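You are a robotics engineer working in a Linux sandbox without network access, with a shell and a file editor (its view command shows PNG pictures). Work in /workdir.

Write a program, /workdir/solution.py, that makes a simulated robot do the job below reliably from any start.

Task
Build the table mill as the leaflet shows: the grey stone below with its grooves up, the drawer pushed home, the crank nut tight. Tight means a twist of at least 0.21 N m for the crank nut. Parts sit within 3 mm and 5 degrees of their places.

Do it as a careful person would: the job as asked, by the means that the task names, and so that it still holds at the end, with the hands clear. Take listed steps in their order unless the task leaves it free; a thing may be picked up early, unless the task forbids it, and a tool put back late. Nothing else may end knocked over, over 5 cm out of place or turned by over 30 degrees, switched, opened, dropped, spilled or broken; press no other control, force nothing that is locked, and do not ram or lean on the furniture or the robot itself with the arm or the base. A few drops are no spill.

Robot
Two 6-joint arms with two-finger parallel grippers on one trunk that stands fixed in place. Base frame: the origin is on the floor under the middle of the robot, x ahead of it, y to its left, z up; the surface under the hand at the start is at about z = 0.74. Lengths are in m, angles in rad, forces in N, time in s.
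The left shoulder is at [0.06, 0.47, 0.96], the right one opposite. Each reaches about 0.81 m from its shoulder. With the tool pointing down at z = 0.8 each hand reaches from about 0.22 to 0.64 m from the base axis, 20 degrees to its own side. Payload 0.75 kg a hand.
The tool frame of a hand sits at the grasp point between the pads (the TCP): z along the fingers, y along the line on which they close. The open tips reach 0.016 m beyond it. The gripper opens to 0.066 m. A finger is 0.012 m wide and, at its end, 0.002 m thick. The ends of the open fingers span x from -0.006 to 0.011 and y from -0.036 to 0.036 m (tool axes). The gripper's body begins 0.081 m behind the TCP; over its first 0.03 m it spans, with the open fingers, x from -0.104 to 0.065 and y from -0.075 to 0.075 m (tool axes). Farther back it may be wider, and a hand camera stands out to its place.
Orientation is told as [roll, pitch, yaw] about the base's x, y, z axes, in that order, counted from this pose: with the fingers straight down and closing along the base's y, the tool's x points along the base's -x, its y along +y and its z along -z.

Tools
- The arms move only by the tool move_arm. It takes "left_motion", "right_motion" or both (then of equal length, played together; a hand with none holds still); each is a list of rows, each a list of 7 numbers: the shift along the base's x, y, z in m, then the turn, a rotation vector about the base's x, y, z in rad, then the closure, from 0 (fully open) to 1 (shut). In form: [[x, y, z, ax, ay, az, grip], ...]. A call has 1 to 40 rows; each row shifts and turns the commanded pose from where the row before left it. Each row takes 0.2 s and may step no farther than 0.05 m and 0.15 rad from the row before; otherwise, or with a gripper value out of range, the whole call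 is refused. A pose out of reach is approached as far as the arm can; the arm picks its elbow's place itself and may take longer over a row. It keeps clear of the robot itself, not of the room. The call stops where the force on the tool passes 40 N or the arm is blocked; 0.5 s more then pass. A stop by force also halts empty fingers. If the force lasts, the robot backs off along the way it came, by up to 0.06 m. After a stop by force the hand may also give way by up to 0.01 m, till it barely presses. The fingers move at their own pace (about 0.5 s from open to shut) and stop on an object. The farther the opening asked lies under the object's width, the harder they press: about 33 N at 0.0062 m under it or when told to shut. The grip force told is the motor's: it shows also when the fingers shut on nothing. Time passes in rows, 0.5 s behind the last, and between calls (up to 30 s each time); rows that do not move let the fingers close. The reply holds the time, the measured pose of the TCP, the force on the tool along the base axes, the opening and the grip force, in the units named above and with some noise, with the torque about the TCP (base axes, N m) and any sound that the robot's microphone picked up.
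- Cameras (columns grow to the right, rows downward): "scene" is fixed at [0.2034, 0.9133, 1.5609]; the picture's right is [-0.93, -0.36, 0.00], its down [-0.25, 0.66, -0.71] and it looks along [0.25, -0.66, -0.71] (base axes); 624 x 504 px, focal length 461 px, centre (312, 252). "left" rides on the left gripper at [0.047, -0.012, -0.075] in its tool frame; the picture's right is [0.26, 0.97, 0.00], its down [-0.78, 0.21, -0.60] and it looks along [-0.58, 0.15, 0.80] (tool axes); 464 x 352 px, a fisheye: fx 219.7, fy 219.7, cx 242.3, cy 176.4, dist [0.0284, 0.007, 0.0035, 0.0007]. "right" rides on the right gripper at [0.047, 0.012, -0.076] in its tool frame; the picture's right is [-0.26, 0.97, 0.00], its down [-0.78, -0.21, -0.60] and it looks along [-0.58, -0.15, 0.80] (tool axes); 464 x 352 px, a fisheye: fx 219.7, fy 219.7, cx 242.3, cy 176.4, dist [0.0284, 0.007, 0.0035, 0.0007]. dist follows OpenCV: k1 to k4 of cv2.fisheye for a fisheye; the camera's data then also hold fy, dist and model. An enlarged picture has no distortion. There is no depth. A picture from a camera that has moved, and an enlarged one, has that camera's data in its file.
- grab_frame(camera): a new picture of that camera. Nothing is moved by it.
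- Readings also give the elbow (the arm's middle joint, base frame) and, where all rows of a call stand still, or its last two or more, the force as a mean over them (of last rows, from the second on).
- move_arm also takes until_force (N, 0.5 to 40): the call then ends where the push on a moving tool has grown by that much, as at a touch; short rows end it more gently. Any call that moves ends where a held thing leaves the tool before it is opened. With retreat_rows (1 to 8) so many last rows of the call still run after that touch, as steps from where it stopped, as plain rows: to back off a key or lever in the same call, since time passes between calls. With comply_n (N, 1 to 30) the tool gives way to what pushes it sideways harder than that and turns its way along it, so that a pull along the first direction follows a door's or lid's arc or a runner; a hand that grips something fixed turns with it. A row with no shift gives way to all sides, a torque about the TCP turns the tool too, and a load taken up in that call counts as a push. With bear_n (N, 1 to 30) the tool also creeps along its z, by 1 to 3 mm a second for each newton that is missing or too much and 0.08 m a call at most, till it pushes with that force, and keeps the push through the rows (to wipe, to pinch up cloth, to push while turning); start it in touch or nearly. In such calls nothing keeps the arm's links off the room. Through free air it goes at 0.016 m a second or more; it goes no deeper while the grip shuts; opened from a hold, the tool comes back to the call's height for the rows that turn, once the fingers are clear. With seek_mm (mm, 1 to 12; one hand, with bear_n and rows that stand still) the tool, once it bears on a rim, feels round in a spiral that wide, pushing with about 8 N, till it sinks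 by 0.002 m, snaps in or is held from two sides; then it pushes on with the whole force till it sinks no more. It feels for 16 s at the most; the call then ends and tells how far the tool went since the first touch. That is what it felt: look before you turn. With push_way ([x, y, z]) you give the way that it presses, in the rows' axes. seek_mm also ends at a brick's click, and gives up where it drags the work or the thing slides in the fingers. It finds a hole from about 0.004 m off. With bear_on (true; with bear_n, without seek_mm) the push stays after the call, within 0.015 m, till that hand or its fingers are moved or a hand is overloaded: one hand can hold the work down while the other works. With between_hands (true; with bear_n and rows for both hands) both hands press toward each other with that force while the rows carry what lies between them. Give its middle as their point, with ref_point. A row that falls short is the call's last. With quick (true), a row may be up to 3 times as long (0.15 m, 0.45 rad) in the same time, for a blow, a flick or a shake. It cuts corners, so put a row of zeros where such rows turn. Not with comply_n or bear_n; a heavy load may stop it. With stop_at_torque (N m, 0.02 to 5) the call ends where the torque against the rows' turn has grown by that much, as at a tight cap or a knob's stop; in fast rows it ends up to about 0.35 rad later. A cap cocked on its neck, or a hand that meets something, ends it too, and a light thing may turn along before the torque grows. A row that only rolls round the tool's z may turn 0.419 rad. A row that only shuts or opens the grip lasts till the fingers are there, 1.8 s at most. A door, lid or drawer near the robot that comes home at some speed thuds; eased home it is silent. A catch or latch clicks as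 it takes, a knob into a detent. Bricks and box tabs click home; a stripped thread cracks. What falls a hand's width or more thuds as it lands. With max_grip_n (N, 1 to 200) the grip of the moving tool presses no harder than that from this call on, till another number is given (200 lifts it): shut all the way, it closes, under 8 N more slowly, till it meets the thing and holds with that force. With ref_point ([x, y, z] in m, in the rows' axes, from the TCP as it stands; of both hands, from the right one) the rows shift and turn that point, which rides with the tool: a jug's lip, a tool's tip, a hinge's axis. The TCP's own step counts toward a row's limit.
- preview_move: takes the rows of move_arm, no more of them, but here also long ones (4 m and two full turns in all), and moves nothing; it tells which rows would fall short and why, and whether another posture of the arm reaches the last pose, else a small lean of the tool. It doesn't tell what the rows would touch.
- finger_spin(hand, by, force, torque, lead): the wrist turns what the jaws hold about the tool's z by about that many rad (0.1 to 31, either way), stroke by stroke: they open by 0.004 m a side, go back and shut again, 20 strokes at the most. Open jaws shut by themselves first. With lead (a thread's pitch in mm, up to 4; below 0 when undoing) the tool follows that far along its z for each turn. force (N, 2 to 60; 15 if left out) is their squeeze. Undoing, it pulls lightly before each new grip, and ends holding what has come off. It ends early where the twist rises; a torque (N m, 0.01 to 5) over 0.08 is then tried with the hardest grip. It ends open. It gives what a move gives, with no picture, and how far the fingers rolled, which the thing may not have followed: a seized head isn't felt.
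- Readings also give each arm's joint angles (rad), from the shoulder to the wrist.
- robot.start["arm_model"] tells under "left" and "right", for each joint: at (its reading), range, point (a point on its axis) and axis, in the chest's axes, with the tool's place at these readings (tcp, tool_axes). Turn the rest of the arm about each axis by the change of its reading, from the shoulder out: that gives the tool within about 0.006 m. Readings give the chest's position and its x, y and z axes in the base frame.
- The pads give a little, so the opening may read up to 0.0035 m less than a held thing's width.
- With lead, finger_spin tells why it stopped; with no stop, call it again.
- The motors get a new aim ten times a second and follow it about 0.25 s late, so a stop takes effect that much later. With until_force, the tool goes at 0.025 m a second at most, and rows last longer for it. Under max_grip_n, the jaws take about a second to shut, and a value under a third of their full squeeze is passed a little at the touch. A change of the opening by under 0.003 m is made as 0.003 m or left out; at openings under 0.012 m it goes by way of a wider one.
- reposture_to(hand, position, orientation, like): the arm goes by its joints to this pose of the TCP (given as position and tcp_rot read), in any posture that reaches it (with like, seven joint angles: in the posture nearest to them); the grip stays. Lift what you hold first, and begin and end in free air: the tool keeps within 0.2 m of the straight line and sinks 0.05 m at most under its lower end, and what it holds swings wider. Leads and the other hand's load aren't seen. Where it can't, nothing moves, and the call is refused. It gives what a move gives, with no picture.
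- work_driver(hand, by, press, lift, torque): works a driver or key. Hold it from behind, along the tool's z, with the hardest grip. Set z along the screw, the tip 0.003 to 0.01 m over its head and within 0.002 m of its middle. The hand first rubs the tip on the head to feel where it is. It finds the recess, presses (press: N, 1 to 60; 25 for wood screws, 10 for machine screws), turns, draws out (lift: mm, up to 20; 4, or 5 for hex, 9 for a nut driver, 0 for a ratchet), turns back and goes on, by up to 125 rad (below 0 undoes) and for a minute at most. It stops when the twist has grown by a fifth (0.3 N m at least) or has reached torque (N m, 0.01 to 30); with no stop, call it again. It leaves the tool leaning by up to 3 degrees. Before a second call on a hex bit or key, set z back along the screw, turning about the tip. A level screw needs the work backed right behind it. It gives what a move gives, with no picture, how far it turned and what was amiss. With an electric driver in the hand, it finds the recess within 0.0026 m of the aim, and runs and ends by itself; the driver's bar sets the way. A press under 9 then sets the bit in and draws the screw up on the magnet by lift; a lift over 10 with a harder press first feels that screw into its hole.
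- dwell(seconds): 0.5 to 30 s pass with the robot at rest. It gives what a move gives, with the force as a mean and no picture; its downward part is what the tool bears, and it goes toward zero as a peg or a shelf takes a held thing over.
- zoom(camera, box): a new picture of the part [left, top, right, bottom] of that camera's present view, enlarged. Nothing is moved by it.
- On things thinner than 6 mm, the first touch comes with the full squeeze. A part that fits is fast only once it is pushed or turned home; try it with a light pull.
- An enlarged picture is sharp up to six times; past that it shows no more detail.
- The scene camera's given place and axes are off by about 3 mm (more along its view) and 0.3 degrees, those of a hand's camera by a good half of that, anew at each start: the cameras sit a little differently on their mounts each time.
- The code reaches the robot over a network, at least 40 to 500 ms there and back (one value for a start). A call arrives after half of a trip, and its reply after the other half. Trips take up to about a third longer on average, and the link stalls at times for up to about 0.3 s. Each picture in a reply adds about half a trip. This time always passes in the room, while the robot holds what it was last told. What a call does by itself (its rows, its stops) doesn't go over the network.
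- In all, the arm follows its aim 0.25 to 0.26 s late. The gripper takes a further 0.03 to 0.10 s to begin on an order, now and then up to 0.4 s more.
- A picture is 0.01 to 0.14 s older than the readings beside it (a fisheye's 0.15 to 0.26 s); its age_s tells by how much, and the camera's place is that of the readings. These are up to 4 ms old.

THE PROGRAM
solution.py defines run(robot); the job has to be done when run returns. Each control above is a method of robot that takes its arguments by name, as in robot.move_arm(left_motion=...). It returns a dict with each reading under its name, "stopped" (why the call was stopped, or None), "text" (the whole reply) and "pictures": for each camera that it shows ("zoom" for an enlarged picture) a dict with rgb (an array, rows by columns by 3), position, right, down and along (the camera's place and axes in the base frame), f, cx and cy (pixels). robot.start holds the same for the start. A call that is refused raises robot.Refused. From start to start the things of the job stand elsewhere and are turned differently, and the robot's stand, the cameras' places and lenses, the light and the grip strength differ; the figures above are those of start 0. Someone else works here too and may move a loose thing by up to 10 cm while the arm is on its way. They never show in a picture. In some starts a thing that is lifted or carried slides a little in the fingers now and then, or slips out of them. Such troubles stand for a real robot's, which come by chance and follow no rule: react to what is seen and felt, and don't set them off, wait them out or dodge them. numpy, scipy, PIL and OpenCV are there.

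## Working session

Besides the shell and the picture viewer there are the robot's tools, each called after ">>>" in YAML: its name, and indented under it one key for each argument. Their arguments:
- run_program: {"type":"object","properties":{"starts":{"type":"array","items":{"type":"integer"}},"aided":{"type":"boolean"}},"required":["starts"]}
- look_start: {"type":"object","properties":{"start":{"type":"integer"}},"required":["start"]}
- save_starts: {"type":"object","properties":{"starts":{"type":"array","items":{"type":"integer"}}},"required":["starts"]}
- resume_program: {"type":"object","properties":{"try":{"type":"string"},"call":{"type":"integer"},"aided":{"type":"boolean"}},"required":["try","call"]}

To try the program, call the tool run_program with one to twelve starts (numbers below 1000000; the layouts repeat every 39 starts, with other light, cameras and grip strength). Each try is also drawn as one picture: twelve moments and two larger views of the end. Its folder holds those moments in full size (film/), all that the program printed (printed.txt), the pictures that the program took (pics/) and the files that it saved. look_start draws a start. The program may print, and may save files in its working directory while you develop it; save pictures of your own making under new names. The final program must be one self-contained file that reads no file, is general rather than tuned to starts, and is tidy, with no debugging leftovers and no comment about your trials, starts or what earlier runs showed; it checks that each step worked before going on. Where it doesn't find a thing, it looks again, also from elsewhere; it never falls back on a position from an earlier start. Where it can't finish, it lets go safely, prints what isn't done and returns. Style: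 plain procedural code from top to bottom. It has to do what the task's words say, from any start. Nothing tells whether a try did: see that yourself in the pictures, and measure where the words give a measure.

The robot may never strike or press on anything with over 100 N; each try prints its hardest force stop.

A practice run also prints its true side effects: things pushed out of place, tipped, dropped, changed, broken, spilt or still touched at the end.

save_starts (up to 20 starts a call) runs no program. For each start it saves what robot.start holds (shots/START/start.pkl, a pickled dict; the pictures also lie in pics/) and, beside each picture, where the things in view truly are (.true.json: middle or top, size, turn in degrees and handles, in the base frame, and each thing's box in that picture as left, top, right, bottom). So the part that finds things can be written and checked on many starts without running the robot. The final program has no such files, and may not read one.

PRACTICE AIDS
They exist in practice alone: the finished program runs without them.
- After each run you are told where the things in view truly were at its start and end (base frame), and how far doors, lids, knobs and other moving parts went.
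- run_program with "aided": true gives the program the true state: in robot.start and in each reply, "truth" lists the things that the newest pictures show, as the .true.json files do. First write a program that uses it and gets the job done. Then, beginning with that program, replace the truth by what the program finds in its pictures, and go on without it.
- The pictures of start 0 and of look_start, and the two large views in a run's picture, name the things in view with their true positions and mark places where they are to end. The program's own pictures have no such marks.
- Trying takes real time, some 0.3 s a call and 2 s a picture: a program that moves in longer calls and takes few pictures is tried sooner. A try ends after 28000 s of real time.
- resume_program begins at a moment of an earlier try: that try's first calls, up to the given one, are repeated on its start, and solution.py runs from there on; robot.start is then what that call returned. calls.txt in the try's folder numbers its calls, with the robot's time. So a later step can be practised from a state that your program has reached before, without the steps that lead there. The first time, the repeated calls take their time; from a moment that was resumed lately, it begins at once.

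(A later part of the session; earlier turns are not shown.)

```bash
cd /workdir; cat src/50_look.py src/55_find.py
```

```text
# ---------------------------------------------------------------- looking

FIXTURES = ('base', 'mat', 'rack', 'block')


def kind(name):
    return name.rstrip('1234')


def bodies_of(names):
    return [(MESH[kind(name)], PLACE[name]) for name in names]


def all_but(*names):
    return bodies_of(name for name in PLACE if name not in names)


def middle(name):
    return apply(PLACE[name], MESH[kind(name)]['centre'])


def robot_in_view(camera):
    """The robot's bodies that can hide something from that camera."""
    found = [(PEDESTAL, pose(arm['shoulder'])) for arm in ARM.values()]
    for hand, arm in ARM.items():
        found += hand_bodies(tool_pose(hand), arm['width'], False) if hand == camera else arm_bodies(hand)
    return found


def lens_of(camera):
    """A stand-in for the picture that the camera would take now."""
    if camera == 'scene':
        return RIG['scene']
    return dict(ARM[camera]['lens'], T=tool_pose(camera) @ ARM[camera]['mount'])


def snap(camera, target=None, radius=0.0):
    """A new picture, enlarged round the target if one is given. None if the target is out of view."""
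    if target is None:
        pic = picture(RIG['robot'].grab_frame(camera=camera)['pictures'][camera])
    else:
        lens = lens_of(camera)
        size = np.array(lens['valid'].shape[::-1])
        u = project(lens, target)
        if not pixel(lens, lens['valid'], u):
            return None
        half = np.maximum(radius / norm(target - lens['T'][:3, 3]) * lens['f'] * size / size[1], size / 12)
        frame = np.r_[np.maximum(u - half, 0), np.minimum(u + half, size)]
        pic = picture(RIG['robot'].zoom(camera=camera, box=frame.tolist())['pictures']['zoom'])
    if camera != 'scene':
        take_reading(camera, pic['T'] @ inv(ARM[camera]['told_mount']))
    pic.update(T=lens_of(camera)['T'], camera=camera, robot=robot_in_view(camera))
    return pic


def calibrate(pic, unsure=()):
    """Finds from the things at rest where a hand's camera truly was, and so the errors of its arm."""
    hand, arm = pic['camera'], ARM[pic['camera']]
    unsure = [name for name in PLACE if name in unsure or any(name == a['held'] for a in ARM.values())]
    T = tool_pose(hand)
    at = T[:3, 3]
    J = np.c_[jacobian(hand, arm['q'] + arm['error'][:6], at - arm['error'][6:9]), np.eye(6, 3),
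              np.r_[T[:3, :3], np.zeros((3, 3))], np.eye(6)]
    C = J @ arm['doubt'] @ J.T
    prior = np.linalg.cholesky(C)
    fit = align([pic], all_but(*unsure), bodies_of(unsure), at, prior, enough=0.42)
    if fit['score'] < 0.25 or fit['support'] < 20:
        return False
    gain, info = arm['doubt'] @ J.T, fit['info'] / 3
    arm['error'] = arm['error'] - gain @ np.linalg.solve(C, prior @ fit['z'])
    arm['doubt'] = arm['doubt'] - gain @ np.linalg.solve(np.eye(6) + info @ C, info) @ gain.T
    arm['doubt'] = (arm['doubt'] + arm['doubt'].T) / 2
    carry_along(hand)
    pic.update(T=lens_of(hand)['T'], robot=robot_in_view(hand))
    return True


def calibrate_mount(hand, shots):
    """Finds from the fingertips how the camera sits on the hand. shots: pairs of picture and opening."""
    mount = ARM[hand]['mount']
    for width in sorted({round(w, 3) for _, w in shots}, reverse=True):
        pics = [dict(pic, T=mount, robot=[]) for pic, w in shots if round(w, 3) == width]
        tips = hand_bodies(np.eye(4), width)[0:4:2]
        fit = align(pics, tips, [], mount[:3, 3], spread_of(1.8 * MM, 0.003))
        if fit['score'] > 0.3:
            mount = inv(fit['motion']) @ mount
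    ARM[hand]['mount'] = mount


def share_seen(camera, name):
    """How much of the thing nothing hides from that camera."""
    lens = lens_of(camera)
    points = apply(PLACE[name], dots(MESH[kind(name)], 6 * MM))
    covered = hidden(lens['T'][:3, 3], points, all_but(name) + robot_in_view(camera))
    return np.mean(~covered * pixel(lens, lens['valid'], project(lens, points)))


def views(name, hand, cameras=()):
    """Pictures of a thing from the hand at work and, enlarged, from those other cameras that see it."""
    pics = []
    for camera in (hand, *cameras):
        if camera == hand:
            pic = snap(hand)
        elif share_seen(camera, name) > 0.15:
            pic = snap(camera, middle(name), MESH[kind(name)]['radius'] + 0.045)
        else:
            continue
        if pic is not None and (camera == 'scene' or calibrate(pic, [name]) or camera == hand):
            pics.append(pic)
    return pics


def check_base():
    """Sees whether the base, with what is on it, has slid."""
    names = ['base'] + RIG['mounted']
    pic = snap('scene', apply(PLACE['base'], [-0.02, -0.03, 0.05]), 0.16)
    fit = align([pic], bodies_of(names), all_but(*names), PLACE['base'][:3, 3],
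                spread_of([3 * MM, 3 * MM, 0], [0, 0, 0.02]), enough=0.5)
    if fit['score'] > 0.35 and fit['count'] > 150:
        PLACE.update({name: fit['motion'] @ PLACE[name] for name in names})


def measure(name, pics, prior, centre=None, enough=0.66):
    """Fits a thing to the pictures, and notes its new pose if it agrees with them."""
    centre = middle(name) if centre is None else centre
    fit = align(pics, bodies_of([name]), all_but(name), centre, prior, enough=enough)
    if fit['score'] < 0.3 or fit['count'] < 15:
        return False
    PLACE[name] = fit['motion'] @ PLACE[name]
    for hand, arm in ARM.items():
        if arm['held'] == name:
            arm['in_hand'] = inv(tool_pose(hand)) @ PLACE[name]
    return True


# ---------------------------------------------------------------- finding things

def grid(centre, span, spacing):
    steps = np.arange(-span, span + spacing / 2, spacing)
    x, y = np.meshgrid(centre[0] + steps, centre[1] + steps)
    return np.c_[x.ravel(), y.ravel(), np.full(x.size, MAT_TOP)]


def beyond_mat(points):
    """The level way from the mat to each point."""
    m, T = MESH['mat'], PLACE['mat']
    local = apply(inv(T), points) - m['centre']
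    return (local - np.clip(local, -m['half'], m['half'])) * [1, 1, 0] @ T[:3, :3].T


def rests(name):
    """The orientations in which a thing can lie on a level top, the upright one first."""
    m = MESH[kind(name)]
    planes = ConvexHull(m['V']).equations
    feet = m['mass_centre'] - planes[:, :3] * (planes @ np.r_[m['mass_centre'], 1])[:, None]
    steady = (feet @ planes[:, :3].T + planes[:, 3]).max(1) < 1e-6
    downs = [-UP]
    for down in planes[steady, :3]:
        if (twins(name)[:, :3, :3] @ down @ np.transpose(downs)).max() < np.cos(15 * DEG):
            downs.append(down)
    return [turn_between(unit(down + [1e-6, 0, 0]), -UP) for down in downs]


def laid(m, R, spots):
    """Poses of a thing that lies over the spots: on the mat, on the table, or tipped over the mat's edge."""
    V = (m['V'] - m['mass_centre']) @ R.T
    height = -V[:, 2].min()
    out = beyond_mat(spots)
    foot = norm(out)[:, None] + unit(out) @ V[V[:, 2] < 3 * MM - height].T
    off = norm(out) > 0
    tipped = off & (foot.min(1) < 0)
    angle = tipped * np.arcsin((MAT_TOP - TABLE_TOP) / np.maximum(foot.max(1), 0.02))
    tip = Rotation.from_rotvec(np.cross(UP, unit(out)) * angle[:, None]).as_matrix()
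    T = np.tile(np.eye(4), (len(spots), 1, 1))
    T[:, :3, :3] = tip @ R
    T[:, :3, 3] = spots - out + (tip @ (out + height * UP - R @ m['mass_centre'])[..., None])[..., 0]
    T[off & ~tipped, 2, 3] -= MAT_TOP - TABLE_TOP
    return T


def votes(pic, bodies, poses, spacing):
    """How well the picture's edges agree with the bodies (in their own frame) at each of some alike poses."""
    T = poses[len(poses) // 2]
    points, along = outline(dict(pic, robot=[], valid=np.ones((1, 1))), [(m, T @ X) for m, X in bodies], [], 1, 70)
    normals = linearise(pic, points, along, T[:3, 3])[1]
    points = poses[:, :3, :3] @ apply(inv(T), points).T + poses[:, :3, 3:]
    width = 0.6 * spacing * pic['f'] / norm(T[:3, 3] - pic['T'][:3, 3])
    spread = 2 if width < 2.5 else 3 if width < 4 else 5
    return edge_votes(pic, project(pic, points.transpose(0, 2, 1)), normals, spread).mean(1)


def guesses(name, pic, orientations):
    """The likeliest poses of a thing in the area of the table that the picture was taken of."""
    m = MESH[kind(name)]
    spacing = np.clip(m['radius'] / 8, 3 * MM, 7 * MM)
    spots = grid(*pic['area'], spacing)
    found = []
    for R in orientations:
        fold = FOLD[kind(name)] if abs(R[2, 2]) > 0.99 else 1
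        turns = 1 if fold == ROUND else int(2 * np.pi / fold * m['radius'] / (1.4 * spacing)) + 1
        for yaw in np.arange(turns) * 2 * np.pi / fold / turns:
            poses = laid(m, rot_z(yaw) @ R, spots)
            score = votes(pic, [(m, np.eye(4))], poses, spacing)
            for _ in range(4):
                best = score.argmax()
                found.append((score[best], poses[best], pic))
                score[norm(spots - spots[best]) < 0.5 * m['radius']] = -1
    return found


def lying_prior(name, T, shift=3 * MM):
    """How far a thing that lies near T may be from it."""
    m = MESH[kind(name)]
    over_edge = norm(beyond_mat(apply(T, m['V']))).max() > 0.4 * m['radius']
    tilt, height = (0.12, 3 * MM) if over_edge else (0.04, 1.5 * MM) if lean(T) > 0.2 else (0.01, 1 * MM)
    yaw = 0 if FOLD[kind(name)] == ROUND and lean(T) < 0.1 else shift / m['radius']
    return spread_of([shift, shift, height], [tilt, tilt, yaw])


def shows(pic, point):
    return pixel(pic, pic['valid'], project(pic, point)) and norm(point - pic['T'][:3, 3]) < 0.0018 * pic['f']


def judged(name, T, pic, pics):
    """A guess drawn onto the edges: its merit and its pose."""
    m = MESH[kind(name)]
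    centre = apply(T, m['centre'])
    fit = refine([pic], [(m, T)], all_but(name), centre, lying_prior(name, T), np.zeros(6), (4, 2.5, 1.5), 200)
    more = [p for p in pics if p is not pic and p['camera'] != pic['camera'] and shows(p, centre)][:3]
    fit = refine([pic] + more, [(m, T)], all_but(name), centre, lying_prior(name, T), fit['z'], (2, 1), 300)
    T = fit['motion'] @ T
    return fit['score'] * fit['count'] / (fit['count'] + 20), T


def finds(name, pics, upright=True):
    """The best fits of a thing anywhere in the pictures' areas."""
    orientations = rests(name)[:1] if upright else rests(name)[1:]
    found = sorted((g for pic in pics if 'area' in pic for g in guesses(name, pic, orientations)), key=lambda g: -g[0])
    m, kept = MESH[kind(name)], []
    for _, T, pic in found:
        alike = sum(norm(apply(T, m['centre']) - apply(K, m['centre'])) < 0.6 * m['radius'] for K, _ in kept)
        if len(kept) < 12 and alike < 3 and not clashes(name, T):
            kept.append((T, pic))
    return [(*judged(name, T, pic, pics), name) for T, pic in kept]


def clashes(name, T):
    """Whether the thing, at T, would stand where something else is known to be."""
    m = MESH[kind(name)]
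    points = apply(T, dots(m, 5 * MM))
    for other, X in all_but(name, 'mat'):
        if norm(apply(X, other['centre']) - apply(T, m['centre'])) < other['radius'] + m['radius']:
            inside = (np.abs(apply(inv(X), points) - other['centre']) < other['half'] - 4 * MM).all(1)
            if inside.any() and np.mean(tree(other).query(apply(inv(X), points[inside]))[0] < 9 * MM) * inside.mean() > 0.3:
                return True
    return False


def accept(found, least):
    """Takes the best fits that don't get in each other's way."""
    for score, T, name in sorted(found, key=lambda f: -f[0]):
        if score > least and name not in PLACE and not clashes(name, T):
            PLACE[name] = T


def find_base():
    """Finds the base with its mat and stands, and sets the scene camera right by them."""
    pic = snap('scene')
    kit = dict(base=np.eye(4), mat=np.eye(4), rack=pose([-0.175, -0.395, 0]), block=pose([-0.175, 0.365, 0]))
    bodies = [(MESH[name], X) for name, X in kit.items()]
    spots = grid([0.55, 0.05], 0.3, 8 * MM)
    fits = []
    for yaw in np.arange(-9, 10, 1.5) * DEG:
        poses = shifted(np.tile(pose(R=rot_z(yaw)), (len(spots), 1, 1)), spots)
        score = votes(pic, bodies, poses, 10 * MM) + votes(pic, bodies[:1], poses, 10 * MM)
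        for T in poses[np.argsort(-score)[:2]]:
            fit = refine([pic], [(m, T @ X) for m, X in bodies], [], T[:3, 3],
                         spread_of([0.01, 0.01, 0.002], [0.004, 0.004, 0.02]), np.zeros(6), (4, 2, 1))
            fits.append((fit['score'], fit['motion'] @ T))
    score, T = max(fits, key=lambda f: f[0])
    level = pose([*T[:2, 3], MAT_TOP], rot_z(heading(T[:3, 0])))
    if score > 0.25:
        PLACE.update({name: level @ X for name, X in kit.items()})
        RIG['scene']['T'] = level @ inv(T) @ RIG['scene']['T']
    return score > 0.25


def scene_tile(centre, span=0.135):
    pic = snap('scene', np.r_[centre[:2], MAT_TOP + 0.02], span + 0.075)
    return [] if pic is None else [dict(pic, area=(centre, span))]


def scene_tiles():
    """Enlarged pictures of the mat and of the table round it."""
    return [pic for x in (-0.165, 0.105) for y in (-0.445, -0.175, 0.095, 0.365)
            for pic in scene_tile(apply(PLACE['base'], [x, y, 0]))]


def calibrate_scene(pics):
    fit = refine(pics, bodies_of(FIXTURES), all_but(*FIXTURES), PLACE['base'][:3, 3], spread_of(0.003, 0.005),
                 np.zeros(6), (3, 2, 1, 1))
    RIG['scene']['T'] = inv(fit['motion']) @ RIG['scene']['T']
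    for pic in pics:
        pic['T'] = RIG['scene']['T']
```

```bash
cd /workdir; cat src/60_plan.py
```

```text
# ---------------------------------------------------------------- room and reach

LEAST = np.array([-2.2, -1.2, 0.50, -2.6, 0.15, -2.95])
MOST = np.array([2.2, 1.19, 2.85, 2.6, 2.12, 2.95])
EASE = np.array([0.2, 0.1, 0.15, 0.3, 0.12, 0.15])      # how far from its limits a joint is at ease
BACK_OFF = 0.045


def tree(m):
    if 'tree' not in m:
        m['tree'] = cKDTree(dots(m, 0.375 * m['grain']))
    return m['tree']


def off_platform(points):
    """How far the points are from the robot's own platform, less the margin that the arms keep from it."""
    out = points[..., [0, 2]] - [0.18, 0.83]
    return norm(np.maximum(out, 0)) - 0.014


def gap(moving, fixed, most=0.012, floor=False):
    """The least distance, up to most, between two lists of bodies; with floor, also to table, mat and platform."""
    points = [apply(T, dots(m, m['grain'])) for m, T in moving]
    sizes = [np.full(len(p), 0.4 * m['grain'] - 0.5 * MM) for p, (m, _) in zip(points, moving)]
    centres = np.array([apply(T, m['centre']) for m, T in moving])
    radii = np.array([m['radius'] for m, _ in moving])
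    if floor:
        for p, size in zip(points, sizes):
            if p[:, 2].min() < MAT_TOP + most + size[0]:
                under = np.hypot(p[:, 2] - MAT_TOP, norm(beyond_mat(p)))
                most = min(most, np.minimum(under, p[:, 2] - TABLE_TOP).min() - size[0])
            most = min(most, off_platform(p).min())
    for m, T in fixed:
        near = np.nonzero(norm(centres - apply(T, m['centre'])) < radii + m['radius'] + most)[0]
        if len(near) and most > 0:
            p = (np.concatenate([points[i] for i in near]) - T[:3, 3]) @ T[:3, :3]
            size = np.concatenate([sizes[i] for i in near])
            close = (np.abs(p - m['centre']) - m['half']).max(1) < most + size
            if close.any():
                distance = tree(m).query(p[close], distance_upper_bound=most + size[close].max())[0]
                most = min(most, (distance - size[close]).min())
    return most


def fixed_bodies(*but):
    return all_but('mat', *but) + [(PEDESTAL, pose(arm['shoulder'])) for arm in ARM.values()]


def strain(hand, T):
    """How awkward it is for the arm to hold each pose; infinite where it can't."""
    q = joints_for(hand, T)
    room = np.minimum(q - LEAST, MOST - q)
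    cost = 5 * np.exp(-np.abs(room) / EASE).sum(-1) + 0.1 * q[..., 3] ** 2 + 0.02 * q[..., 5] ** 2
    return np.where((room > 0).all(-1), cost, np.inf)


def cheapest(costs, check, tries):
    """The option with the least sum of its cost and of what check(index) adds, which is dear to ask.
    check returns a cost and a result; so does this."""
    best = np.inf, None
    for i in np.argsort(costs, axis=None)[:tries]:
        if costs.flat[i] >= best[0] - 0.15:
            break
        more, result = check(*np.unravel_index(i, costs.shape))
        if costs.flat[i] + more < best[0]:
            best = costs.flat[i] + more, result
    return best


def tightness(distance):
    return 6 * np.exp(-distance / (2.5 * MM)) if distance > 1.2 * MM else np.inf


# ---------------------------------------------------------------- grasps

def twins(name):
    """The turns that leave a part looking the same."""
    fold = FOLD[kind(name)]
    return np.array([pose(R=rot_z(2 * np.pi * k / fold)) for k in range(fold)])


def jaw_range(points, side, half):
    """How far in and out one finger can go from this half opening, and how far up it it first touches."""
    x, y, up = points[:, 0] / MM, side * points[:, 1] / MM, 16 - points[:, 2] / MM
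    on = (up > 0) & (up < 97) & (x > np.maximum(-1.6 - 0.365 * up, -28)) & (x < np.minimum(8.5 + 0.22 * up, 29))
    inner, outer = y[on] - np.minimum(0.1 * up[on], 6), y[on] - np.minimum(1 + 0.47 * up[on], 27)
    within = outer < half
    if not within.any():
        return np.inf, 0, 0
    first = np.where(within, inner, -np.inf).argmax()
    return inner[first], outer[~within].min(initial=33), up[on][first]


def grasps(name):
    """The ways to hold a part: the tool's pose in the part's frame, the width, the opening, and a cost."""
    m = MESH[kind(name)]
    if 'grasps' in m:
        return m['grasps']
    found = []
    for centre, heading_, width, depth, cost in PINCHES[kind(name)]:
        centre = np.array(centre) * MM
        points = tree(m).data[norm(tree(m).data - centre) < 0.105]
        y = rot_z(heading_ * DEG)[:, 0]
        for angle in np.arange(-180, 180, 7.5) * DEG:
            for closing in (y, -y):
                z = rot(y * angle) @ -UP
                G = pose(centre, np.c_[np.cross(closing, z), closing, z]) @ pose([-2.5 * MM, 0, (depth - 16) * MM])
                local = apply(inv(G), points)
                (a, a_out, a_up), (b, b_out, b_up) = [jaw_range(local, side, width / 2 + 3) for side in (1, -1)]
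                spare = min(a_out - a, b_out - b)
                if abs(a + b - width) > 3.5 or max(a_up, b_up) > 26 or spare < 3.5:
                    continue
                G = G @ pose([0, (a - b) / 2 * MM, 0])
                opening = (a + b + 2 * min(0.55 * spare if spare < 12 else spare, 7)) * MM
                if gap(hand_bodies(G, opening)[4:], [(m, np.eye(4))]) > 4 * MM:
                    found.append((G, (a + b) * MM, opening, cost + 4 * np.exp(-spare / 3)))
    m['grasps'] = dict(zip(('G', 'width', 'opening', 'cost'), map(np.array, zip(*found))))
    return m['grasps']


def tilt_cost(name, T):
    heavy = kind(name) in ('bed', 'runner', 'case')
    return (3.0 if heavy else 1.0) * np.arccos(np.clip(-T[..., 2, 2], -1, 1)) ** 2


def over_floor(T):
    """Whether the hand, roughly, stays off the table and the platform at each pose."""
    corners = np.array([(x, side * y, z) for x, y, z in ((3, 2, 16), (65, 24, -70), (-105, 23, -81), (0, 76, -81))
                        for side in (-1, 1)]) * MM
    points = np.swapaxes(T[..., :3, :3] @ corners.T + T[..., :3, 3:], -1, -2)
    return np.minimum(points[..., 2] - TABLE_TOP, off_platform(points)).min(-1) > 1 * MM


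def hold_costs(hand, name, T, rise):
    """The cost of holding the part with the tool at each pose, and that much higher."""
    cost = np.maximum(strain(hand, T), strain(hand, shifted(T, rise * UP))) + tilt_cost(name, T)
    return np.where(over_floor(T), cost, np.inf)


def way_out(hand, T, opening, part, others):
    """The best way for the open hand to leave T or come to it: a cost for its narrowness, and the shift."""
    fore = link_bodies(hand, joints_for(hand, T))[1:]
    here = gap(hand_bodies(T, opening) + fore, others, floor=True)
    best = np.inf, None
    for away in (unit(UP - T[:3, 2]), UP, -T[:3, 2]):
        cost = tightness(here) + 0.3 * strain(hand, shifted(T, away * BACK_OFF))
        least, near = here, 2.5 * MM
        for share in (0.15, 0.4, 0.7, 1):
            if cost < best[0] - 0.2:
                bodies = hand_bodies(shifted(T, away * share * BACK_OFF), opening)
                least, near = gap(bodies, others, least, True), gap(bodies, [part], near)
                cost = (tightness(least) + tightness(near + 1 * MM) - tightness(3.5 * MM)
                        + 0.3 * strain(hand, shifted(T, away * BACK_OFF)))
        if cost < best[0] - 0.2 and gap(bodies, [part]) > 5 * MM:
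            best = cost, away * BACK_OFF
    return best


def plan_setting(hand, name, in_hand, width, seats, rise):
    """How the hand, holding the part so, can lower it from that high onto one of the seats, and leave."""
    T = seats @ inv(in_hand)
    others = fixed_bodies(name)

    def check(k):
        part = MESH[kind(name)], seats[k]
        for spare in (0.011, 0.007, 0.004):
            opening = np.clip(width + spare, 0.0125, FULL_OPENING)
            if gap(hand_bodies(T[k], opening)[:4], others, 3 * MM) == 3 * MM:
                break
        cost, away = way_out(hand, T[k], opening, part, others)
        if cost < np.inf:
            cost += tightness(min(gap(hand_bodies(shifted(T[k], share * rise * UP), width), others)
                                  for share in (0.3, 0.65, 1))) / 2
        return cost, dict(seat=seats[k], opening=opening, away=away)

    return cheapest(hold_costs(hand, name, T, rise), check, 8)


def finishing(name, seats, rise):
    """For each hand and grasp, the cost of setting the part on a seat: a lower bound, and a way to ask exactly."""
    g = grasps(name)
    bound = {hand: hold_costs(hand, name, seats[:, None] @ g['G'], rise).min(0) + g['cost'] for hand in ARM}
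    known = {}

    def exactly(hand, i):
        if (hand, i) not in known:
            known[hand, i] = plan_setting(hand, name, inv(g['G'][i]), g['width'][i], seats, rise)[0] + g['cost'][i]
        return known[hand, i]

    return bound, exactly


def plan_taking(hand, name, i, at, others):
    """How the hand can take the part, which lies at that pose, with grasp i."""
    g = grasps(name)
    T = at @ twins(name) @ g['G'][i]

    def check(k):
        cost, away = way_out(hand, T[k], g['opening'][i], (MESH[kind(name)], at), others)
        return cost, dict(hand=hand, G=inv(at) @ T[k], width=g['width'][i], opening=g['opening'][i], away=away)

    return cheapest(hold_costs(hand, name, T, 0.04), check, 10)


def taking_bounds(hand, name, at):
    """Lower bounds of plan_taking's cost for poses of the part (first axes) and grasps (last axis)."""
    T = at[..., None, None, :, :] @ (twins(name)[:, None] @ grasps(name)['G'])
    return hold_costs(hand, name, T, 0.04).min(-2)


def plan_direct(name, at, finish, tries=60):
    """The best way to take the part so that the same hand can set it in its place."""
    bound, exactly = finish
    hands, others = list(ARM), fixed_bodies(name)
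    costs = np.array([taking_bounds(hand, name, at) + bound[hand] for hand in hands])

    def check(h, i):
        cost, taking = plan_taking(hands[h], name, i, at, others)
        return cost + (exactly(hands[h], i) if taking else 0) - costs[h, i], taking

    return cheapest(costs, check, tries)


def plan_handover(giver, name, in_hand, width, finish):
    """Where in the air the other hand can take the part over so that it can then set it in its place."""
    bound, exactly = finish
    taker, g, m = OTHER[giver], grasps(name), MESH[kind(name)]
    useful = [i for i in np.argsort(bound[taker])[:70] if bound[taker][i] < bound[taker].min() + 3]
    if not useful:
        return np.inf, None
    side, opening = 1 if giver == 'left' else -1, min(width + 0.012, FULL_OPENING)
    tools = np.array([pose([x, side * y, z], rot_z(side * az * DEG) @ rot_y(-tilt * DEG) @ TOOL_DOWN @ rot_z(roll * DEG))
                      for x, y, z in ((0.30, 0.04, 1.0), (0.36, 0.06, 1.04)) for az in (-110, -85, -60, -35)
                      for tilt in (15, 40, 65) for roll in range(0, 360, 45)])
    giving = strain(giver, tools) + 0.5 * np.array([lean(T @ in_hand) for T in tools]) ** 2
    holds = (twins(name)[::2 if FOLD[kind(name)] == ROUND else 1, None] @ g['G'][useful]).reshape(-1, 4, 4)
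    which = np.tile(useful, len(holds) // len(useful))
    own = hand_bodies(inv(in_hand), opening)
    backs = np.array([[0, 0, -20], [0, 0, -95], [-75, 0, -100], [0, 60, -95], [0, -60, -95]]) * MM
    apart = norm((holds[:, None, :3, :3] @ backs[..., None])[..., None, :, 0] + holds[:, None, None, :3, 3]
                 - apply(inv(in_hand), backs)).min((1, 2))
    crowding = np.where(apart > 0.04, 8 * np.exp(-apart / 0.04), np.inf)
    costs = giving[:, None] + strain(taker, (tools @ in_hand)[:, None] @ holds) + bound[taker][which] + crowding
    others, between = fixed_bodies(name), {}

    def check(t, k):
        i, at = which[k], tools[t] @ in_hand
        if k not in between:
            between[k] = min(gap(hand_bodies(holds[k] @ pose([0, 0, -back]), g['opening'][i]), own, 0.04)
                             for back in (0, 0.02))
        if between[k] < 0.012 or exactly(taker, i) == np.inf:
            return np.inf, None
        T = at @ holds[k]
        first = hand_bodies(tools[t], opening) + link_bodies(giver, joints_for(giver, tools[t]))[1:]
        second = hand_bodies(T, g['opening'][i]) + link_bodies(taker, joints_for(taker, T))[1:]
        if gap(first + second + [(m, at)], others, 0.04, True) < 0.035:
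            return np.inf, None
        coming, away = way_out(taker, T, g['opening'][i], (m, at), first)
        leaving, back = way_out(giver, tools[t], opening, (m, at), second)
        cost = coming + leaving + exactly(taker, i) - bound[taker][i] + 8 * np.exp(-between[k] / 0.012)
        return cost, dict(tool=tools[t], opening=opening, away=back,
                          taking=dict(hand=taker, G=holds[k], width=g['width'][i], opening=g['opening'][i], away=away))

    costs[costs > np.partition(costs, 2, axis=0)[2]] = np.inf
    return cheapest(costs, check, 300)


def leg_stands():
    """The holes in which a leg can stand: those of the rack, then those of the base."""
    return np.array([PLACE['rack'] @ pose([0, 0.075 - 0.05 * k, 0]) for k in range(4)]
                    + [PLACE['base'] @ pose(np.array([x, y, 45]) * MM) for x, y in LEG_HOLES])


def free_places(name):
    """Where the part can be put down upright (turns, places), and a cost for the want of room there."""
    m, others = MESH[kind(name)], fixed_bodies(name)
    if kind(name) in ('leg', 'spindle'):
        holes = leg_stands() if kind(name) == 'leg' else [PLACE['block']]
        holes = [T for T in holes if all(norm(T[:3, 3] - X[:3, 3]) > 0.01 for body, X in others if body is m)]
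        return np.array(holes).reshape(-1, 4, 4) @ twins(name)[:, None], 0
    spots = grid(apply(PLACE['mat'], [-0.07, -0.1, 0]), 0.42, 0.03)
    reach = norm(m['V'][:, :2] - m['mass_centre'][:2]).max()
    rim = np.array([R[:, 0] for R in QUARTERS]) * reach * 0.8
    spots = spots[norm(beyond_mat(spots[:, None] + rim)).max(1) == 0]
    taken = cKDTree(np.concatenate([apply(T, dots(body, 8 * MM)) for body, T in others])[:, :2])
    room = taken.query(spots[:, :2])[0] - reach
    spots, room = spots[room > 0.005], room[room > 0.005]
    return np.array([laid(m, rot_z(yaw * DEG), spots) for yaw in range(0, 360, 30)]), 3 * np.exp(-room / 0.015)


def plan_staging(hand, name, in_hand, width, finish):
    """Where the hand can put the part down so that it can be taken anew and set in its place."""
    seats, crowding = free_places(name)
    if not seats.size:
        return np.inf, None
    setting = hold_costs(hand, name, seats @ inv(in_hand), 0.04) + crowding
    best = np.argsort(setting, axis=0)[:2]
    seats = np.take_along_axis(seats, best[..., None, None], 0).reshape(-1, 4, 4)
    setting = np.take_along_axis(setting, best, 0).ravel()
    bounds = np.array([min((taking_bounds(h, name, seat) + finish[0][h]).min() for h in ARM) if cost < 8 else np.inf
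                       for seat, cost in zip(seats, setting)])

    def check(k):
        cost, plan = plan_setting(hand, name, in_hand, width, seats[k:k + 1], 0.04)
        if plan:
            cost += plan_direct(name, seats[k], finish, 20)[0] - bounds[k]
        return cost - hold_costs(hand, name, seats[k] @ inv(in_hand), 0.04), plan

    return cheapest(setting + bounds, check, 6)


def plan_passing(hand, name, in_hand, width, finish):
    """The better of handing the part over and of putting it down for a new grasp."""
    cost, plan = plan_handover(hand, name, in_hand, width, finish)
    if cost > 8:
        staged, staging = plan_staging(hand, name, in_hand, width, finish)
        if staged < cost:
            return staged, staging
    return cost, plan


def plan_fetching(name, seats, rise):
    """How to take the part from where it lies: for one hand's work if that is easy enough, else to pass it on."""
    finish = finishing(name, seats, rise)
    best = plan_direct(name, PLACE[name], finish)
    if best[0] < 9:
        return best
    hands, others, g = list(ARM), fixed_bodies(name), grasps(name)
    costs = np.array([taking_bounds(hand, name, PLACE[name]) + g['cost'] for hand in hands])
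    costs += 0.8 * np.random.default_rng(0).random(costs.shape)
    asked = 0
    for h, i in zip(*np.unravel_index(np.argsort(costs, axis=None)[:80], costs.shape)):
        if costs[h, i] + 4 > best[0] or asked >= (5 if best[1] else 12):
            break
        cost, taking = plan_taking(hands[h], name, i, PLACE[name], others)
        if cost + 4 < best[0]:
            cost += g['cost'][i] + plan_passing(hands[h], name, inv(taking['G']), taking['width'], finish)[0] + 1
            asked += 1
            if cost < best[0]:
                best = cost, taking
    return best


# ---------------------------------------------------------------- ways through the air

def load_bodies(hand, q):
    """What of the arm can run into things, with the part that it holds."""
    arm = ARM[hand]
    T = tool_pose(hand, q)
    held = [(MESH[kind(arm['held'])], T @ arm['in_hand'])] if arm['held'] else []
    return hand_bodies(T, arm['width']) + link_bodies(hand, q)[1:] + held


def plan_way(hand, goal):
    """Postures through which the arm gets to the goal clear of everything."""
    start = ARM[hand]['q']
    others = fixed_bodies(ARM[hand]['held']) + arm_bodies(OTHER[hand])
    ends = [(q, gap(load_bodies(hand, q), others, 0.03, True)) for q in (start, goal)]

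    def clear(a, b):
        shares = np.linspace(0, 1, int(stretch(hand, a, b) / 0.015) + 2)[1:]
        for share in np.random.default_rng(0).permutation(shares):
            q = a + share * (b - a)
            need = min(0.028, *[0.8 * room - 1 * MM + 0.25 * stretch(hand, q, end) for end, room in ends])
            if need > 0 and gap(load_bodies(hand, q), others, need, True) < need:
                return False
        return True

    def drawn_back(q, up, back):
        T = chain(hand, q)[0]
        for pull in np.arange(back, back + 0.2, 0.02):
            drawn = solve(hand, T[:3, 3] + up * UP - pull * rot_z(q[0])[:, 0], T[:3, :3])
            if drawn[2] > min(q[2], 0.7):
                break
        return np.clip(drawn, np.minimum(LEAST, q), np.maximum(MOST, q))

    if clear(start, goal):
        return [goal]
    shifts = [(up, back) for up in (0, 0.03, 0.07, 0.12, 0.18, 0.25) for back in (0, 0.06, 0.14)]
    rng = np.random.default_rng(0)
    for attempt in range(3):
        sides = []
        for end in (start, goal):
            vias = [drawn_back(end, *s) + attempt * rng.normal(size=6) * [0.15, 0.05, 0.05, 0.1, 0.1, 0.2]
                    for s in shifts]
            sides.append([q for q in vias if q[2] > 0.4 and clear(end, q)])
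        pairs = sorted(((a, b) for a in sides[0] for b in sides[1]),
                       key=lambda p: stretch(hand, start, p[0]) + stretch(hand, *p) + stretch(hand, p[1], goal))
        for a, b in pairs:
            if clear(a, b):
                return [a, b, goal]
    raise Setback(f'no clear way for the {hand} arm')


def posed_bodies(hand, poses, width):
    """The bodies of the hand and forearm at each of the poses."""
    return [body for T in poses for body in hand_bodies(T, width) + link_bodies(hand, joints_for(hand, T))]


def plan_lookout(hand, points, busy, sight):
    """A pose, well clear of the busy bodies, from which the hand's camera sees the points from across that sight."""
    target, arm = points.mean(0), ARM[hand]
    turns = np.array([rot_z(az * DEG) @ rot_y(-tilt * DEG) @ TOOL_DOWN @ rot_z(roll * DEG) for az in range(-150, 151, 15)
                      for tilt in (0, 15, 30, 50) for roll in (0, 90, 180, 270)])
    looks = turns @ [-0.68, 0, 0.73]
    distances = np.array([0.22, 0.28, 0.35, 0.45])[:, None]
    T = np.tile(np.eye(4), (len(distances), len(turns), 1, 1))
    T[..., :3, :3] = turns
    T[..., :3, 3] = target - distances[..., None] * looks - turns @ arm['mount'][:3, 3]
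    costs = (strain(hand, T) + 5 * distances + 2 * (looks @ sight) ** 2 + 4 * (looks[:, 2] + 0.45) ** 2
             + 0.3 * norm(joints_for(hand, T) - arm['q']))
    costs[T[..., 2, 3] < MAT_TOP + 0.09] = np.inf
    others = fixed_bodies() + busy

    def check(d, k):
        bodies = posed_bodies(hand, [T[d, k]], FULL_OPENING)
        if gap(bodies[:6] + bodies[7:], others, 0.05, True) < 0.05:
            return np.inf, None
        unseen = hidden(apply(T[d, k], arm['mount'][:3, 3]), points, others).mean()
        return 4 * unseen + hidden(RIG['scene']['T'][:3, 3], points, bodies).mean(), T[d, k]

    return cheapest(costs, check, 150)[1]
```

```bash
cd /workdir; cat src/70_act.py src/80_job.py; cat dev/e4.py; cat build.sh
```

```text
# ---------------------------------------------------------------- taking and setting down

TIPS = np.array([2.5, 0, 10]) * MM      # between the fingertips, in the tool's frame


def travel(hand, T):
    """Takes the tool to T through free air."""
    at, path = ARM[hand]['q'], []
    for q in plan_way(hand, joints_for(hand, T)):
        shares = np.linspace(0, 1, int(stretch(hand, at, q) / (0.022 if ARM[hand]['held'] else 0.03)) + 3)[1:]
        path += [at + (q - at) * s * s * (3 - 2 * s) for s in shares]
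        at = q
    follow(hand, path, 1)


def sees(hand, points, busy, sight):
    """Whether the hand's camera has a good view of the points from where it is, and from across that sight."""
    T = lens_of(hand)['T']
    look = points.mean(0) - T[:3, 3]
    covered = hidden(T[:3, 3], points, fixed_bodies() + busy + hand_bodies(tool_pose(hand), FULL_OPENING, False))
    return unit(look) @ T[:3, 2] > 0.85 and norm(look) < 0.42 and abs(unit(look) @ sight) < 0.75 and covered.mean() < 0.3


def make_room(hand, busy):
    """Gets the idle hand out of the way of the busy bodies."""
    if gap(arm_bodies(hand), busy, 0.045) < 0.045:
        travel(hand, home(hand))


def stand_by(hand, busy, points, sight):
    """Takes the idle hand, if it can, to where it sees the points and is clear of the busy bodies."""
    if not sees(hand, points, busy, sight):
        T = plan_lookout(hand, points, busy + arm_bodies(OTHER[hand]), sight)
        if T is not None:
            ARM[hand]['grip'] = 0.0
            with suppress(Setback):
                travel(hand, T)


def home(hand):
    side = 1 if hand == 'left' else -1
    return pose([0.1, 0.17 * side, 1.13], rot_z(-1.4 * side) @ TOOL_DOWN)


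def grip_prior(hand):
    """How far a held part may have shifted between the fingers."""
    return np.kron(np.eye(2), tool_pose(hand)[:3, :3]) @ spread_of([2 * MM, 1 * MM, 2 * MM], [0.025, 0.05, 0.03])


def check_hold(hand, cameras=(), scale=1.0):
    """Sees how the part sits in the hand."""
    name = ARM[hand]['held']
    if ARM[hand]['width'] > ARM[hand]['held_width'] - 4.5 * MM:
        pics = views(name, hand, cameras)
        for widen in (scale, 4):
            if measure(name, pics, grip_prior(hand) * widen, apply(tool_pose(hand), TIPS)):
                return
    raise Setback(f'the {kind(name)} is not in the hand as it should be')


def close_on(name, taking, prior):
    """Brings the open hand from nearby round the part, guided by its camera, and shuts it."""
    hand, arm, away = taking['hand'], ARM[taking['hand']], taking['away']
    arm['grip'] = float(max(0, 1 - taking['opening'] / FULL_OPENING))
    planned = PLACE[name]
    travel(hand, shifted(planned @ taking['G'], away))
    if not measure(name, views(name, hand, ['scene']), prior):
        if not any(a['held'] == name for a in ARM.values()):
            RIG['last seen'][name] = PLACE.pop(name)
        raise Setback(f'the {kind(name)} is not where it was')
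    moved = difference(PLACE[name], planned)
    if norm(moved[:3]) > 0.012 or norm(moved[3:]) > 0.2:
        raise Setback(f'the {kind(name)} has moved')
    settle(hand, shifted(PLACE[name] @ taking['G'], 0.9 * away), 3 * MM, TIPS, 3, 0.016)
    left = slide(hand, shifted(PLACE[name] @ taking['G'], 0.4 * away), 0.015, point=TIPS)
    measure(name, views(name, hand), prior / 2)
    T = PLACE[name] @ taking['G']
    settle(hand, shifted(T, 0.35 * away), 1.8 * MM, TIPS, 3, 0.035)
    if left > 4 * MM or slide(hand, T, 0.007, point=TIPS, askew=0.05) > 3 * MM:
        slide(hand, shifted(T, away), 0.02)
        raise Setback(f'the {hand} hand met something on its way to the {kind(name)}')
    settle(hand, T, 1.2 * MM, TIPS, 3, 0.05)
    in_hand = inv(tool_pose(hand)) @ PLACE[name]
    set_opening(hand, 0)
    if abs(arm['width'] - taking['width']) > 5 * MM:
        let_go(hand, taking['opening'], away)
        raise Setback(f'the {hand} hand missed the {kind(name)}')
    in_hand[1, 3] = inv(taking['G'])[1, 3]
    return in_hand


def hold(hand, name, in_hand):
    ARM[hand].update(held=name, in_hand=in_hand, held_width=ARM[hand]['width'])
    carry_along(hand)


def let_go(hand, opening, away):
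    relax(hand)
    T = tool_pose(hand)
    ARM[hand]['held'] = None
    set_opening(hand, opening)
    slide(hand, shifted(T, 0.3 * away), 0.007, point=TIPS, askew=0.06)
    slide(hand, shifted(T, away), 0.018, point=TIPS, askew=0.06)


def take(name, taking):
    hand = taking['hand']
    T = PLACE[name] @ taking['G']
    make_room(OTHER[hand], posed_bodies(hand, [T, shifted(T, taking['away'])], taking['opening']))
    hold(hand, name, close_on(name, taking, lying_prior(name, PLACE[name])))
    slide(hand, shifted(tool_pose(hand), 0.045 * UP), 0.012, 25, ARM[hand]['in_hand'][:3, 3], 0.06)
    check_hold(hand, ['scene'])


def hand_over(giver, plan):
    name, taker = ARM[giver]['held'], OTHER[giver]
    part = MESH[kind(name)], plan['tool'] @ ARM[giver]['in_hand']
    make_room(taker, posed_bodies(giver, [plan['tool']], FULL_OPENING) + [part])
    travel(giver, plan['tool'])
    settle(giver, plan['tool'], 4 * MM, tries=2, askew=0.04)
    check_hold(giver, ['scene'])
    in_hand = close_on(name, plan['taking'], spread_of(2.5 * MM, 0.025))
    ARM[giver]['held'] = None
    hold(taker, name, in_hand)
    let_go(giver, plan['opening'], plan['away'])
    check_hold(taker, [giver])


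def set_down(hand, plan, clear, entry):
    """Lowers the held part onto its seat. From clear upward it is free of everything, and at entry its fit begins."""
    arm, name, seat = ARM[hand], ARM[hand]['held'], plan['seat']
    m, cameras = MESH[kind(name)], [OTHER[hand], 'scene']

    def tool_at(height, aside=0):
        return shifted(seat, height * UP + aside) @ inv(arm['in_hand'])

    def foot():
        return arm['in_hand'][:3, 3]

    busy = posed_bodies(hand, [tool_at(0), tool_at(clear + 0.03), shifted(tool_at(0), plan['away'])], plan['opening'])
    make_room(OTHER[hand], busy)
    travel(hand, tool_at(clear + 0.03))
    stand_by(OTHER[hand], busy, apply(shifted(seat, entry * UP), dots(m, 0.012)),
             unit(apply(seat, m['centre']) - apply(tool_at(0), arm['mount'][:3, 3])))
    check_hold(hand, cameras)
    settle(hand, tool_at(clear + 0.022), 2.5 * MM, foot(), 4, 0.014)
    slide(hand, tool_at(entry + 12 * MM), 0.01, point=foot())
    for attempt in range(7):
        check_hold(hand, cameras, 0.5)
        aside = rot_z(2.4 * attempt)[:, 0] * (attempt > 1) * 1.5 * MM
        settle(hand, tool_at(entry + 9 * MM, aside), 2 * MM, foot(), 3, 0.025)
        slide(hand, tool_at(entry + 3 * MM, aside), 0.004, point=foot(), askew=0.05)
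        settle(hand, tool_at(entry + 2 * MM, aside), 1.1 * MM, foot(), 3, 0.05)
        slide(hand, tool_at(-DEEPER.get(kind(name), 1.5) * MM, aside), 0.005, point=foot(), askew=0.08)
        check_hold(hand, cameras)
        off = difference(PLACE[name], seat)
        print(name, 'on seat', (off * 1e3).round(1))
        if off[2] < max(entry - 5 * MM, 2.5 * MM):
            break
        relax(hand)
        slide(hand, tool_at(entry + 14 * MM), 0.008, 10, foot())
    else:
        raise Setback(f'the {kind(name)} does not go onto its seat')
    let_go(hand, plan['opening'], plan['away'])
    ok = measure(name, views(name, hand, cameras), spread_of([2 * MM, 2 * MM, 5 * MM], 0.03))
    print(name, 'let go', ok, (difference(PLACE[name], seat) * 1e3).round(1))


DEEPER = dict(leg=4, frame=4, hopper=4, lid=4, crank=4, nut=3)


def push_drawer():
    """Pushes the drawer home with the fingertips on either side of its knob."""
    opening, ahead = 0.026, PLACE['base'][:3, 0]
    front = apply(PLACE['drawer'], np.array([-25.2, 0, 20]) * MM)
    way = (apply(PLACE['base'], [DRAWER_HOME, 0, 0]) - PLACE['drawer'][:3, 3]) @ ahead
    hands, others = list(ARM), fixed_bodies('drawer')
    turns = [PLACE['base'][:3, :3] @ rot_y(-tilt * DEG) @ TOOL_DOWN @ rot_z(roll) for tilt in (24, 32, 40, 48, 56)
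             for roll in (0, np.pi)]
    corners = [max(np.array([[-1.6, 0, 16], [8.5, 0, 16]]) * MM, key=lambda p: R @ p @ ahead) for R in turns]
    tools = np.array([pose(front - R @ p, R) for R, p in zip(turns, corners)])
    stages = [shifted(tools, along * ahead + up * UP) for along, up in ((-0.015, 0.025), (-0.012, 0), (way, 0))]

    def check(h, k):
        room = min(gap(hand_bodies(T[k], opening), others, floor=True) for T in stages)
        return tightness(room), (hands[h], k)

    costs = np.array([np.max([strain(hand, T) for T in stages], 0) for hand in hands])
    hand, k = cheapest(costs, check, 16)[1]
    make_room(OTHER[hand], posed_bodies(hand, [T[k] for T in stages], opening))
    ARM[hand]['grip'] = 1 - opening / FULL_OPENING
    travel(hand, stages[0][k])
    calibrate(snap(hand))
    settle(hand, stages[1][k], 2 * MM, corners[k], 4)
    slide(hand, shifted(tools[k], -0.004 * ahead), 0.008, point=corners[k])
    slide(hand, shifted(tools[k], (way - 0.008) * ahead), 0.008, 5, corners[k], 0.1)
    left = slide(hand, shifted(tools[k], (way + 0.006) * ahead), 0.003, 2, corners[k], 0.1)
    print('drawer pushed', round(left * 1e3, 1), ARM[hand]['wrench'])
    PLACE['drawer'] = shifted(PLACE['drawer'], (way + 0.006 - left) * ahead)
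    T = tool_pose(hand)
    slide(hand, shifted(T, -0.035 * ahead + 0.015 * UP), 0.015, point=corners[k], askew=0.1)
    check_base()
    ok = measure('drawer', views('drawer', hand, [OTHER[hand], 'scene']), spread_of([5 * MM, 1 * MM, 0.5 * MM], 0.01))
    print('drawer', ok, (inv(PLACE['base']) @ PLACE['drawer'])[:3, 3] * 1e3)


DRAWER_HOME = -0.059


# ---------------------------------------------------------------- the job

# The leaflet's order: the part, its seat on the base (mm, degrees), and the heights over the seat (mm) at which it
# is free of everything and at which its fit begins.
STEPS = [('drawer', (-127, 0, 8, 0), 8, 8), ('bed', (0, 0, 60, 0), 8, 8), ('spindle', (0, 0, 44, 0), 40, 24),
         ('rynd', (0, 0, 84, 0), 24, 24), ('runner', (0, 0, 86, 0), 22, 12), ('case', (0, 0, 60, 0), 64, 8),
         ('damsel', (0, 0, 98, 0), 36, 10),
         *[(f'leg{k + 1}', (x, y, 45, 0), 15, 15) for k, (x, y) in enumerate(LEG_HOLES)],
         ('frame', (0, 0, 160, 0), 15, 15), ('hopper', (0, 0, 158, 0), 17, 14), ('crank', (*STUD, 66, -90), 32, 32),
         ('lid', (0, 0, 222.5, 0), 8, 8), ('nut', (*STUD, 80, 0), 18, 18)]
LOOKS = [((0.34, 0.42, 0.96), 0, 0.1, 0), ((0.46, 0.44, 0.96), 0, 0.25, -1.3), ((0.50, 0.24, 0.97), -0.45, 0.45, 0),
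         ((0.40, 0.12, 0.98), -1.3, 0.35, 0), ((0.33, 0.20, 0.98), -0.7, 0.0, 1.3)]


def look_round(hand):
    """Takes the hand over its half of the mat, and learns the errors of its camera and arm. Returns the pictures."""
    side, arm, pics = 1 if hand == 'left' else -1, ARM[hand], []
    for k, (p, az, tilt, roll) in enumerate(LOOKS):
        arm['grip'] = 0.0 if k % 2 == 0 else 0.5
        travel(hand, pose(np.multiply(p, [1, side, 1]), rot_z(side * az) @ rot_y(-tilt) @ TOOL_DOWN @ rot_z(side * roll)))
        pics.append((snap(hand), arm['width'], arm['q']))
    calibrate_mount(hand, [(pic, width) for pic, width, _ in pics])
    now = arm['q'], arm['width']
    for pic, width, q in pics:
        arm['width'] = width
        take_reading(hand, chain(hand, q)[0])
        pic.update(T=lens_of(hand)['T'], robot=robot_in_view(hand))
        pic['sure'] = calibrate(pic)
    arm['width'] = now[1]
    return [pic for pic, _, _ in pics if pic['sure']]


def survey():
    for hand in ARM:
        goal = joints_for(hand, home(hand))
        follow(hand, np.linspace(ARM[hand]['q'], goal, 14)[1:])
    if not find_base():
        raise Setback('the base is not to be seen')
    tiles = scene_tiles()
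    calibrate_scene(tiles)
    PLACE.update({f'leg{k + 1}': T for k, T in enumerate(leg_stands()[:4])}, spindle=PLACE['block'])
    names = [step[0] for step in STEPS]
    accept([f for name in names if name not in PLACE for f in finds(name, tiles)], 0.3)
    pics = tiles
    for hand in ARM:
        pics = pics + look_round(hand)
        travel(hand, home(hand))
    for name in names:
        if name in PLACE:
            near = [pic for pic in pics if shows(pic, middle(name))]
            ok = measure(name, near, lying_prior(name, PLACE[name]), enough=0)
        else:
            print(name, 'not found')


def mount(name, seat, clear, entry):
    seats, rise = seat @ twins(name), clear + 0.02
    for _ in range(4):
        hand = next((hand for hand in ARM if ARM[hand]['held'] == name), None)
        if hand is None:
            cost, taking = plan_fetching(name, seats, rise)
            take(name, taking)
            continue
        in_hand, width = ARM[hand]['in_hand'], ARM[hand]['held_width']
        cost, plan = plan_setting(hand, name, in_hand, width, seats, rise)
        if cost > 12:
            other, passing = plan_passing(hand, name, in_hand, width, finishing(name, seats, rise))
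            if other < cost:
                if 'taking' in passing:
                    hand_over(hand, passing)
                else:
                    set_down(hand, passing, *[dict(leg=15, spindle=25).get(kind(name), 5) * MM] * 2)
                continue
        set_down(hand, plan, clear, entry)
        return


def seat_of(name, x, y, z, yaw):
    """Where the part is to sit, given where those that bear it have come to stand."""
    seat = PLACE['base'] @ pose(np.array([x, y, z]) * MM, rot_z(yaw * DEG))
    bearers = dict(rynd=[('spindle', 64)], runner=[('rynd', 0)], damsel=[('spindle', 64)], lid=[('hopper', 72)],
                   frame=[(f'leg{k + 1}', 130) for k in range(4)], hopper=[('frame', 0)]).get(name)
    if bearers:
        seat[:2, 3] = np.mean([apply(PLACE[other], height * MM * UP) for other, height in bearers], 0)[:2]
    return seat


def build(steps):
    for name, where, clear, entry in steps:
        for attempt in range(3):
            try:
                mount(name, seat_of(name, *where), clear * MM, entry * MM)
                break
            except Setback as setback:
                print(setback)
        else:
            return
        if name == 'drawer':
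            push_drawer()
        RIG['mounted'].append(name)
        check_base()


def run(robot):
    connect(robot)
    RIG.update({'last seen': {}, 'mounted': []})
    survey()
    build(STEPS)
def show(tag, hand):
    ok = measure('nut', views('nut', hand), spread_of([0.5 * MM, 0.5 * MM, 1 * MM], [0.01, 0.01, 0.25]), enough=0)
    X = inv(PLACE['base']) @ PLACE['nut']
    log('NUT', tag, ok, X[:3, 3] * 1e3, 'yaw', round(np.degrees(heading(X[:3, 0])), 1))
def main(robot):
    G = inv(pickle.load(open('/workdir/runs/027_start0/dbg/state_1143.pkl', 'rb'))['ARM']['right']['in_hand'])
    restore(robot, '/workdir/runs/028_start0/dbg/state_1221.pkl')
    hand = 'right'; arm = ARM[hand]; point = inv(G)[:3, 3]
    stud = PLACE['base'] @ pose([0, -0.14, 0])
    G = pose(R=rot_z(-heading(G[:3, 2]))) @ G
    def tool(a): return shifted(stud @ pose(R=rot_z(a * DEG)), UP * (PLACE['nut'][2, 3] - stud[2, 3])) @ G
    bias = {35: np.zeros(6), 80: np.zeros(6)}
    def arc(a, b, n, **o):
        s = np.linspace(0, 1, n + 1)[1:]
        follow(hand, [joints_for(hand, tool(a + (b - a) * x)) + x * bias[b] for x in s], 1, **o)
        bias[b] += 0.6 * (joints_for(hand, tool(b)) - arm['q'])
        log('arc', b, miss(hand, tool(b), point) * 1e3, arm['wrench'] * [1, 1, 1, 100, 100, 100], round(arm['width'] * 1e3, 1))
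    for k in range(36):
        set_opening(hand, 0.024)
        save_state('x')
        try: arc(80, 35, 8, stop_at_torque=0.25)
        except Setback as e:
            log('STOP', e, arm['wrench'] * [1, 1, 1, 100, 100, 100], np.degrees(heading(tool_pose(hand)[:3, 2]))); show(k, hand); break
        PLACE['nut'] = PLACE['nut'] @ pose(R=rot_z(-60 * DEG))
        set_opening(hand, 0.039)
        arc(35, 80, 6)
        if k % 2: show(k, hand)
#!/bin/bash
# ./build.sh [extra files]  -> dev build;  ./build.sh final -> final build
cd /workdir
if [ "$1" = final ]; then cat src/*.py > solution.py; else (echo "import os; os.environ['OMP_NUM_THREADS']=os.environ['OPENBLAS_NUM_THREADS']='1'"; cat src/*.py dev/hooks.py "$@") > solution.py; fi
python3 -c "import ast;ast.parse(open('/workdir/solution.py').read())"
```

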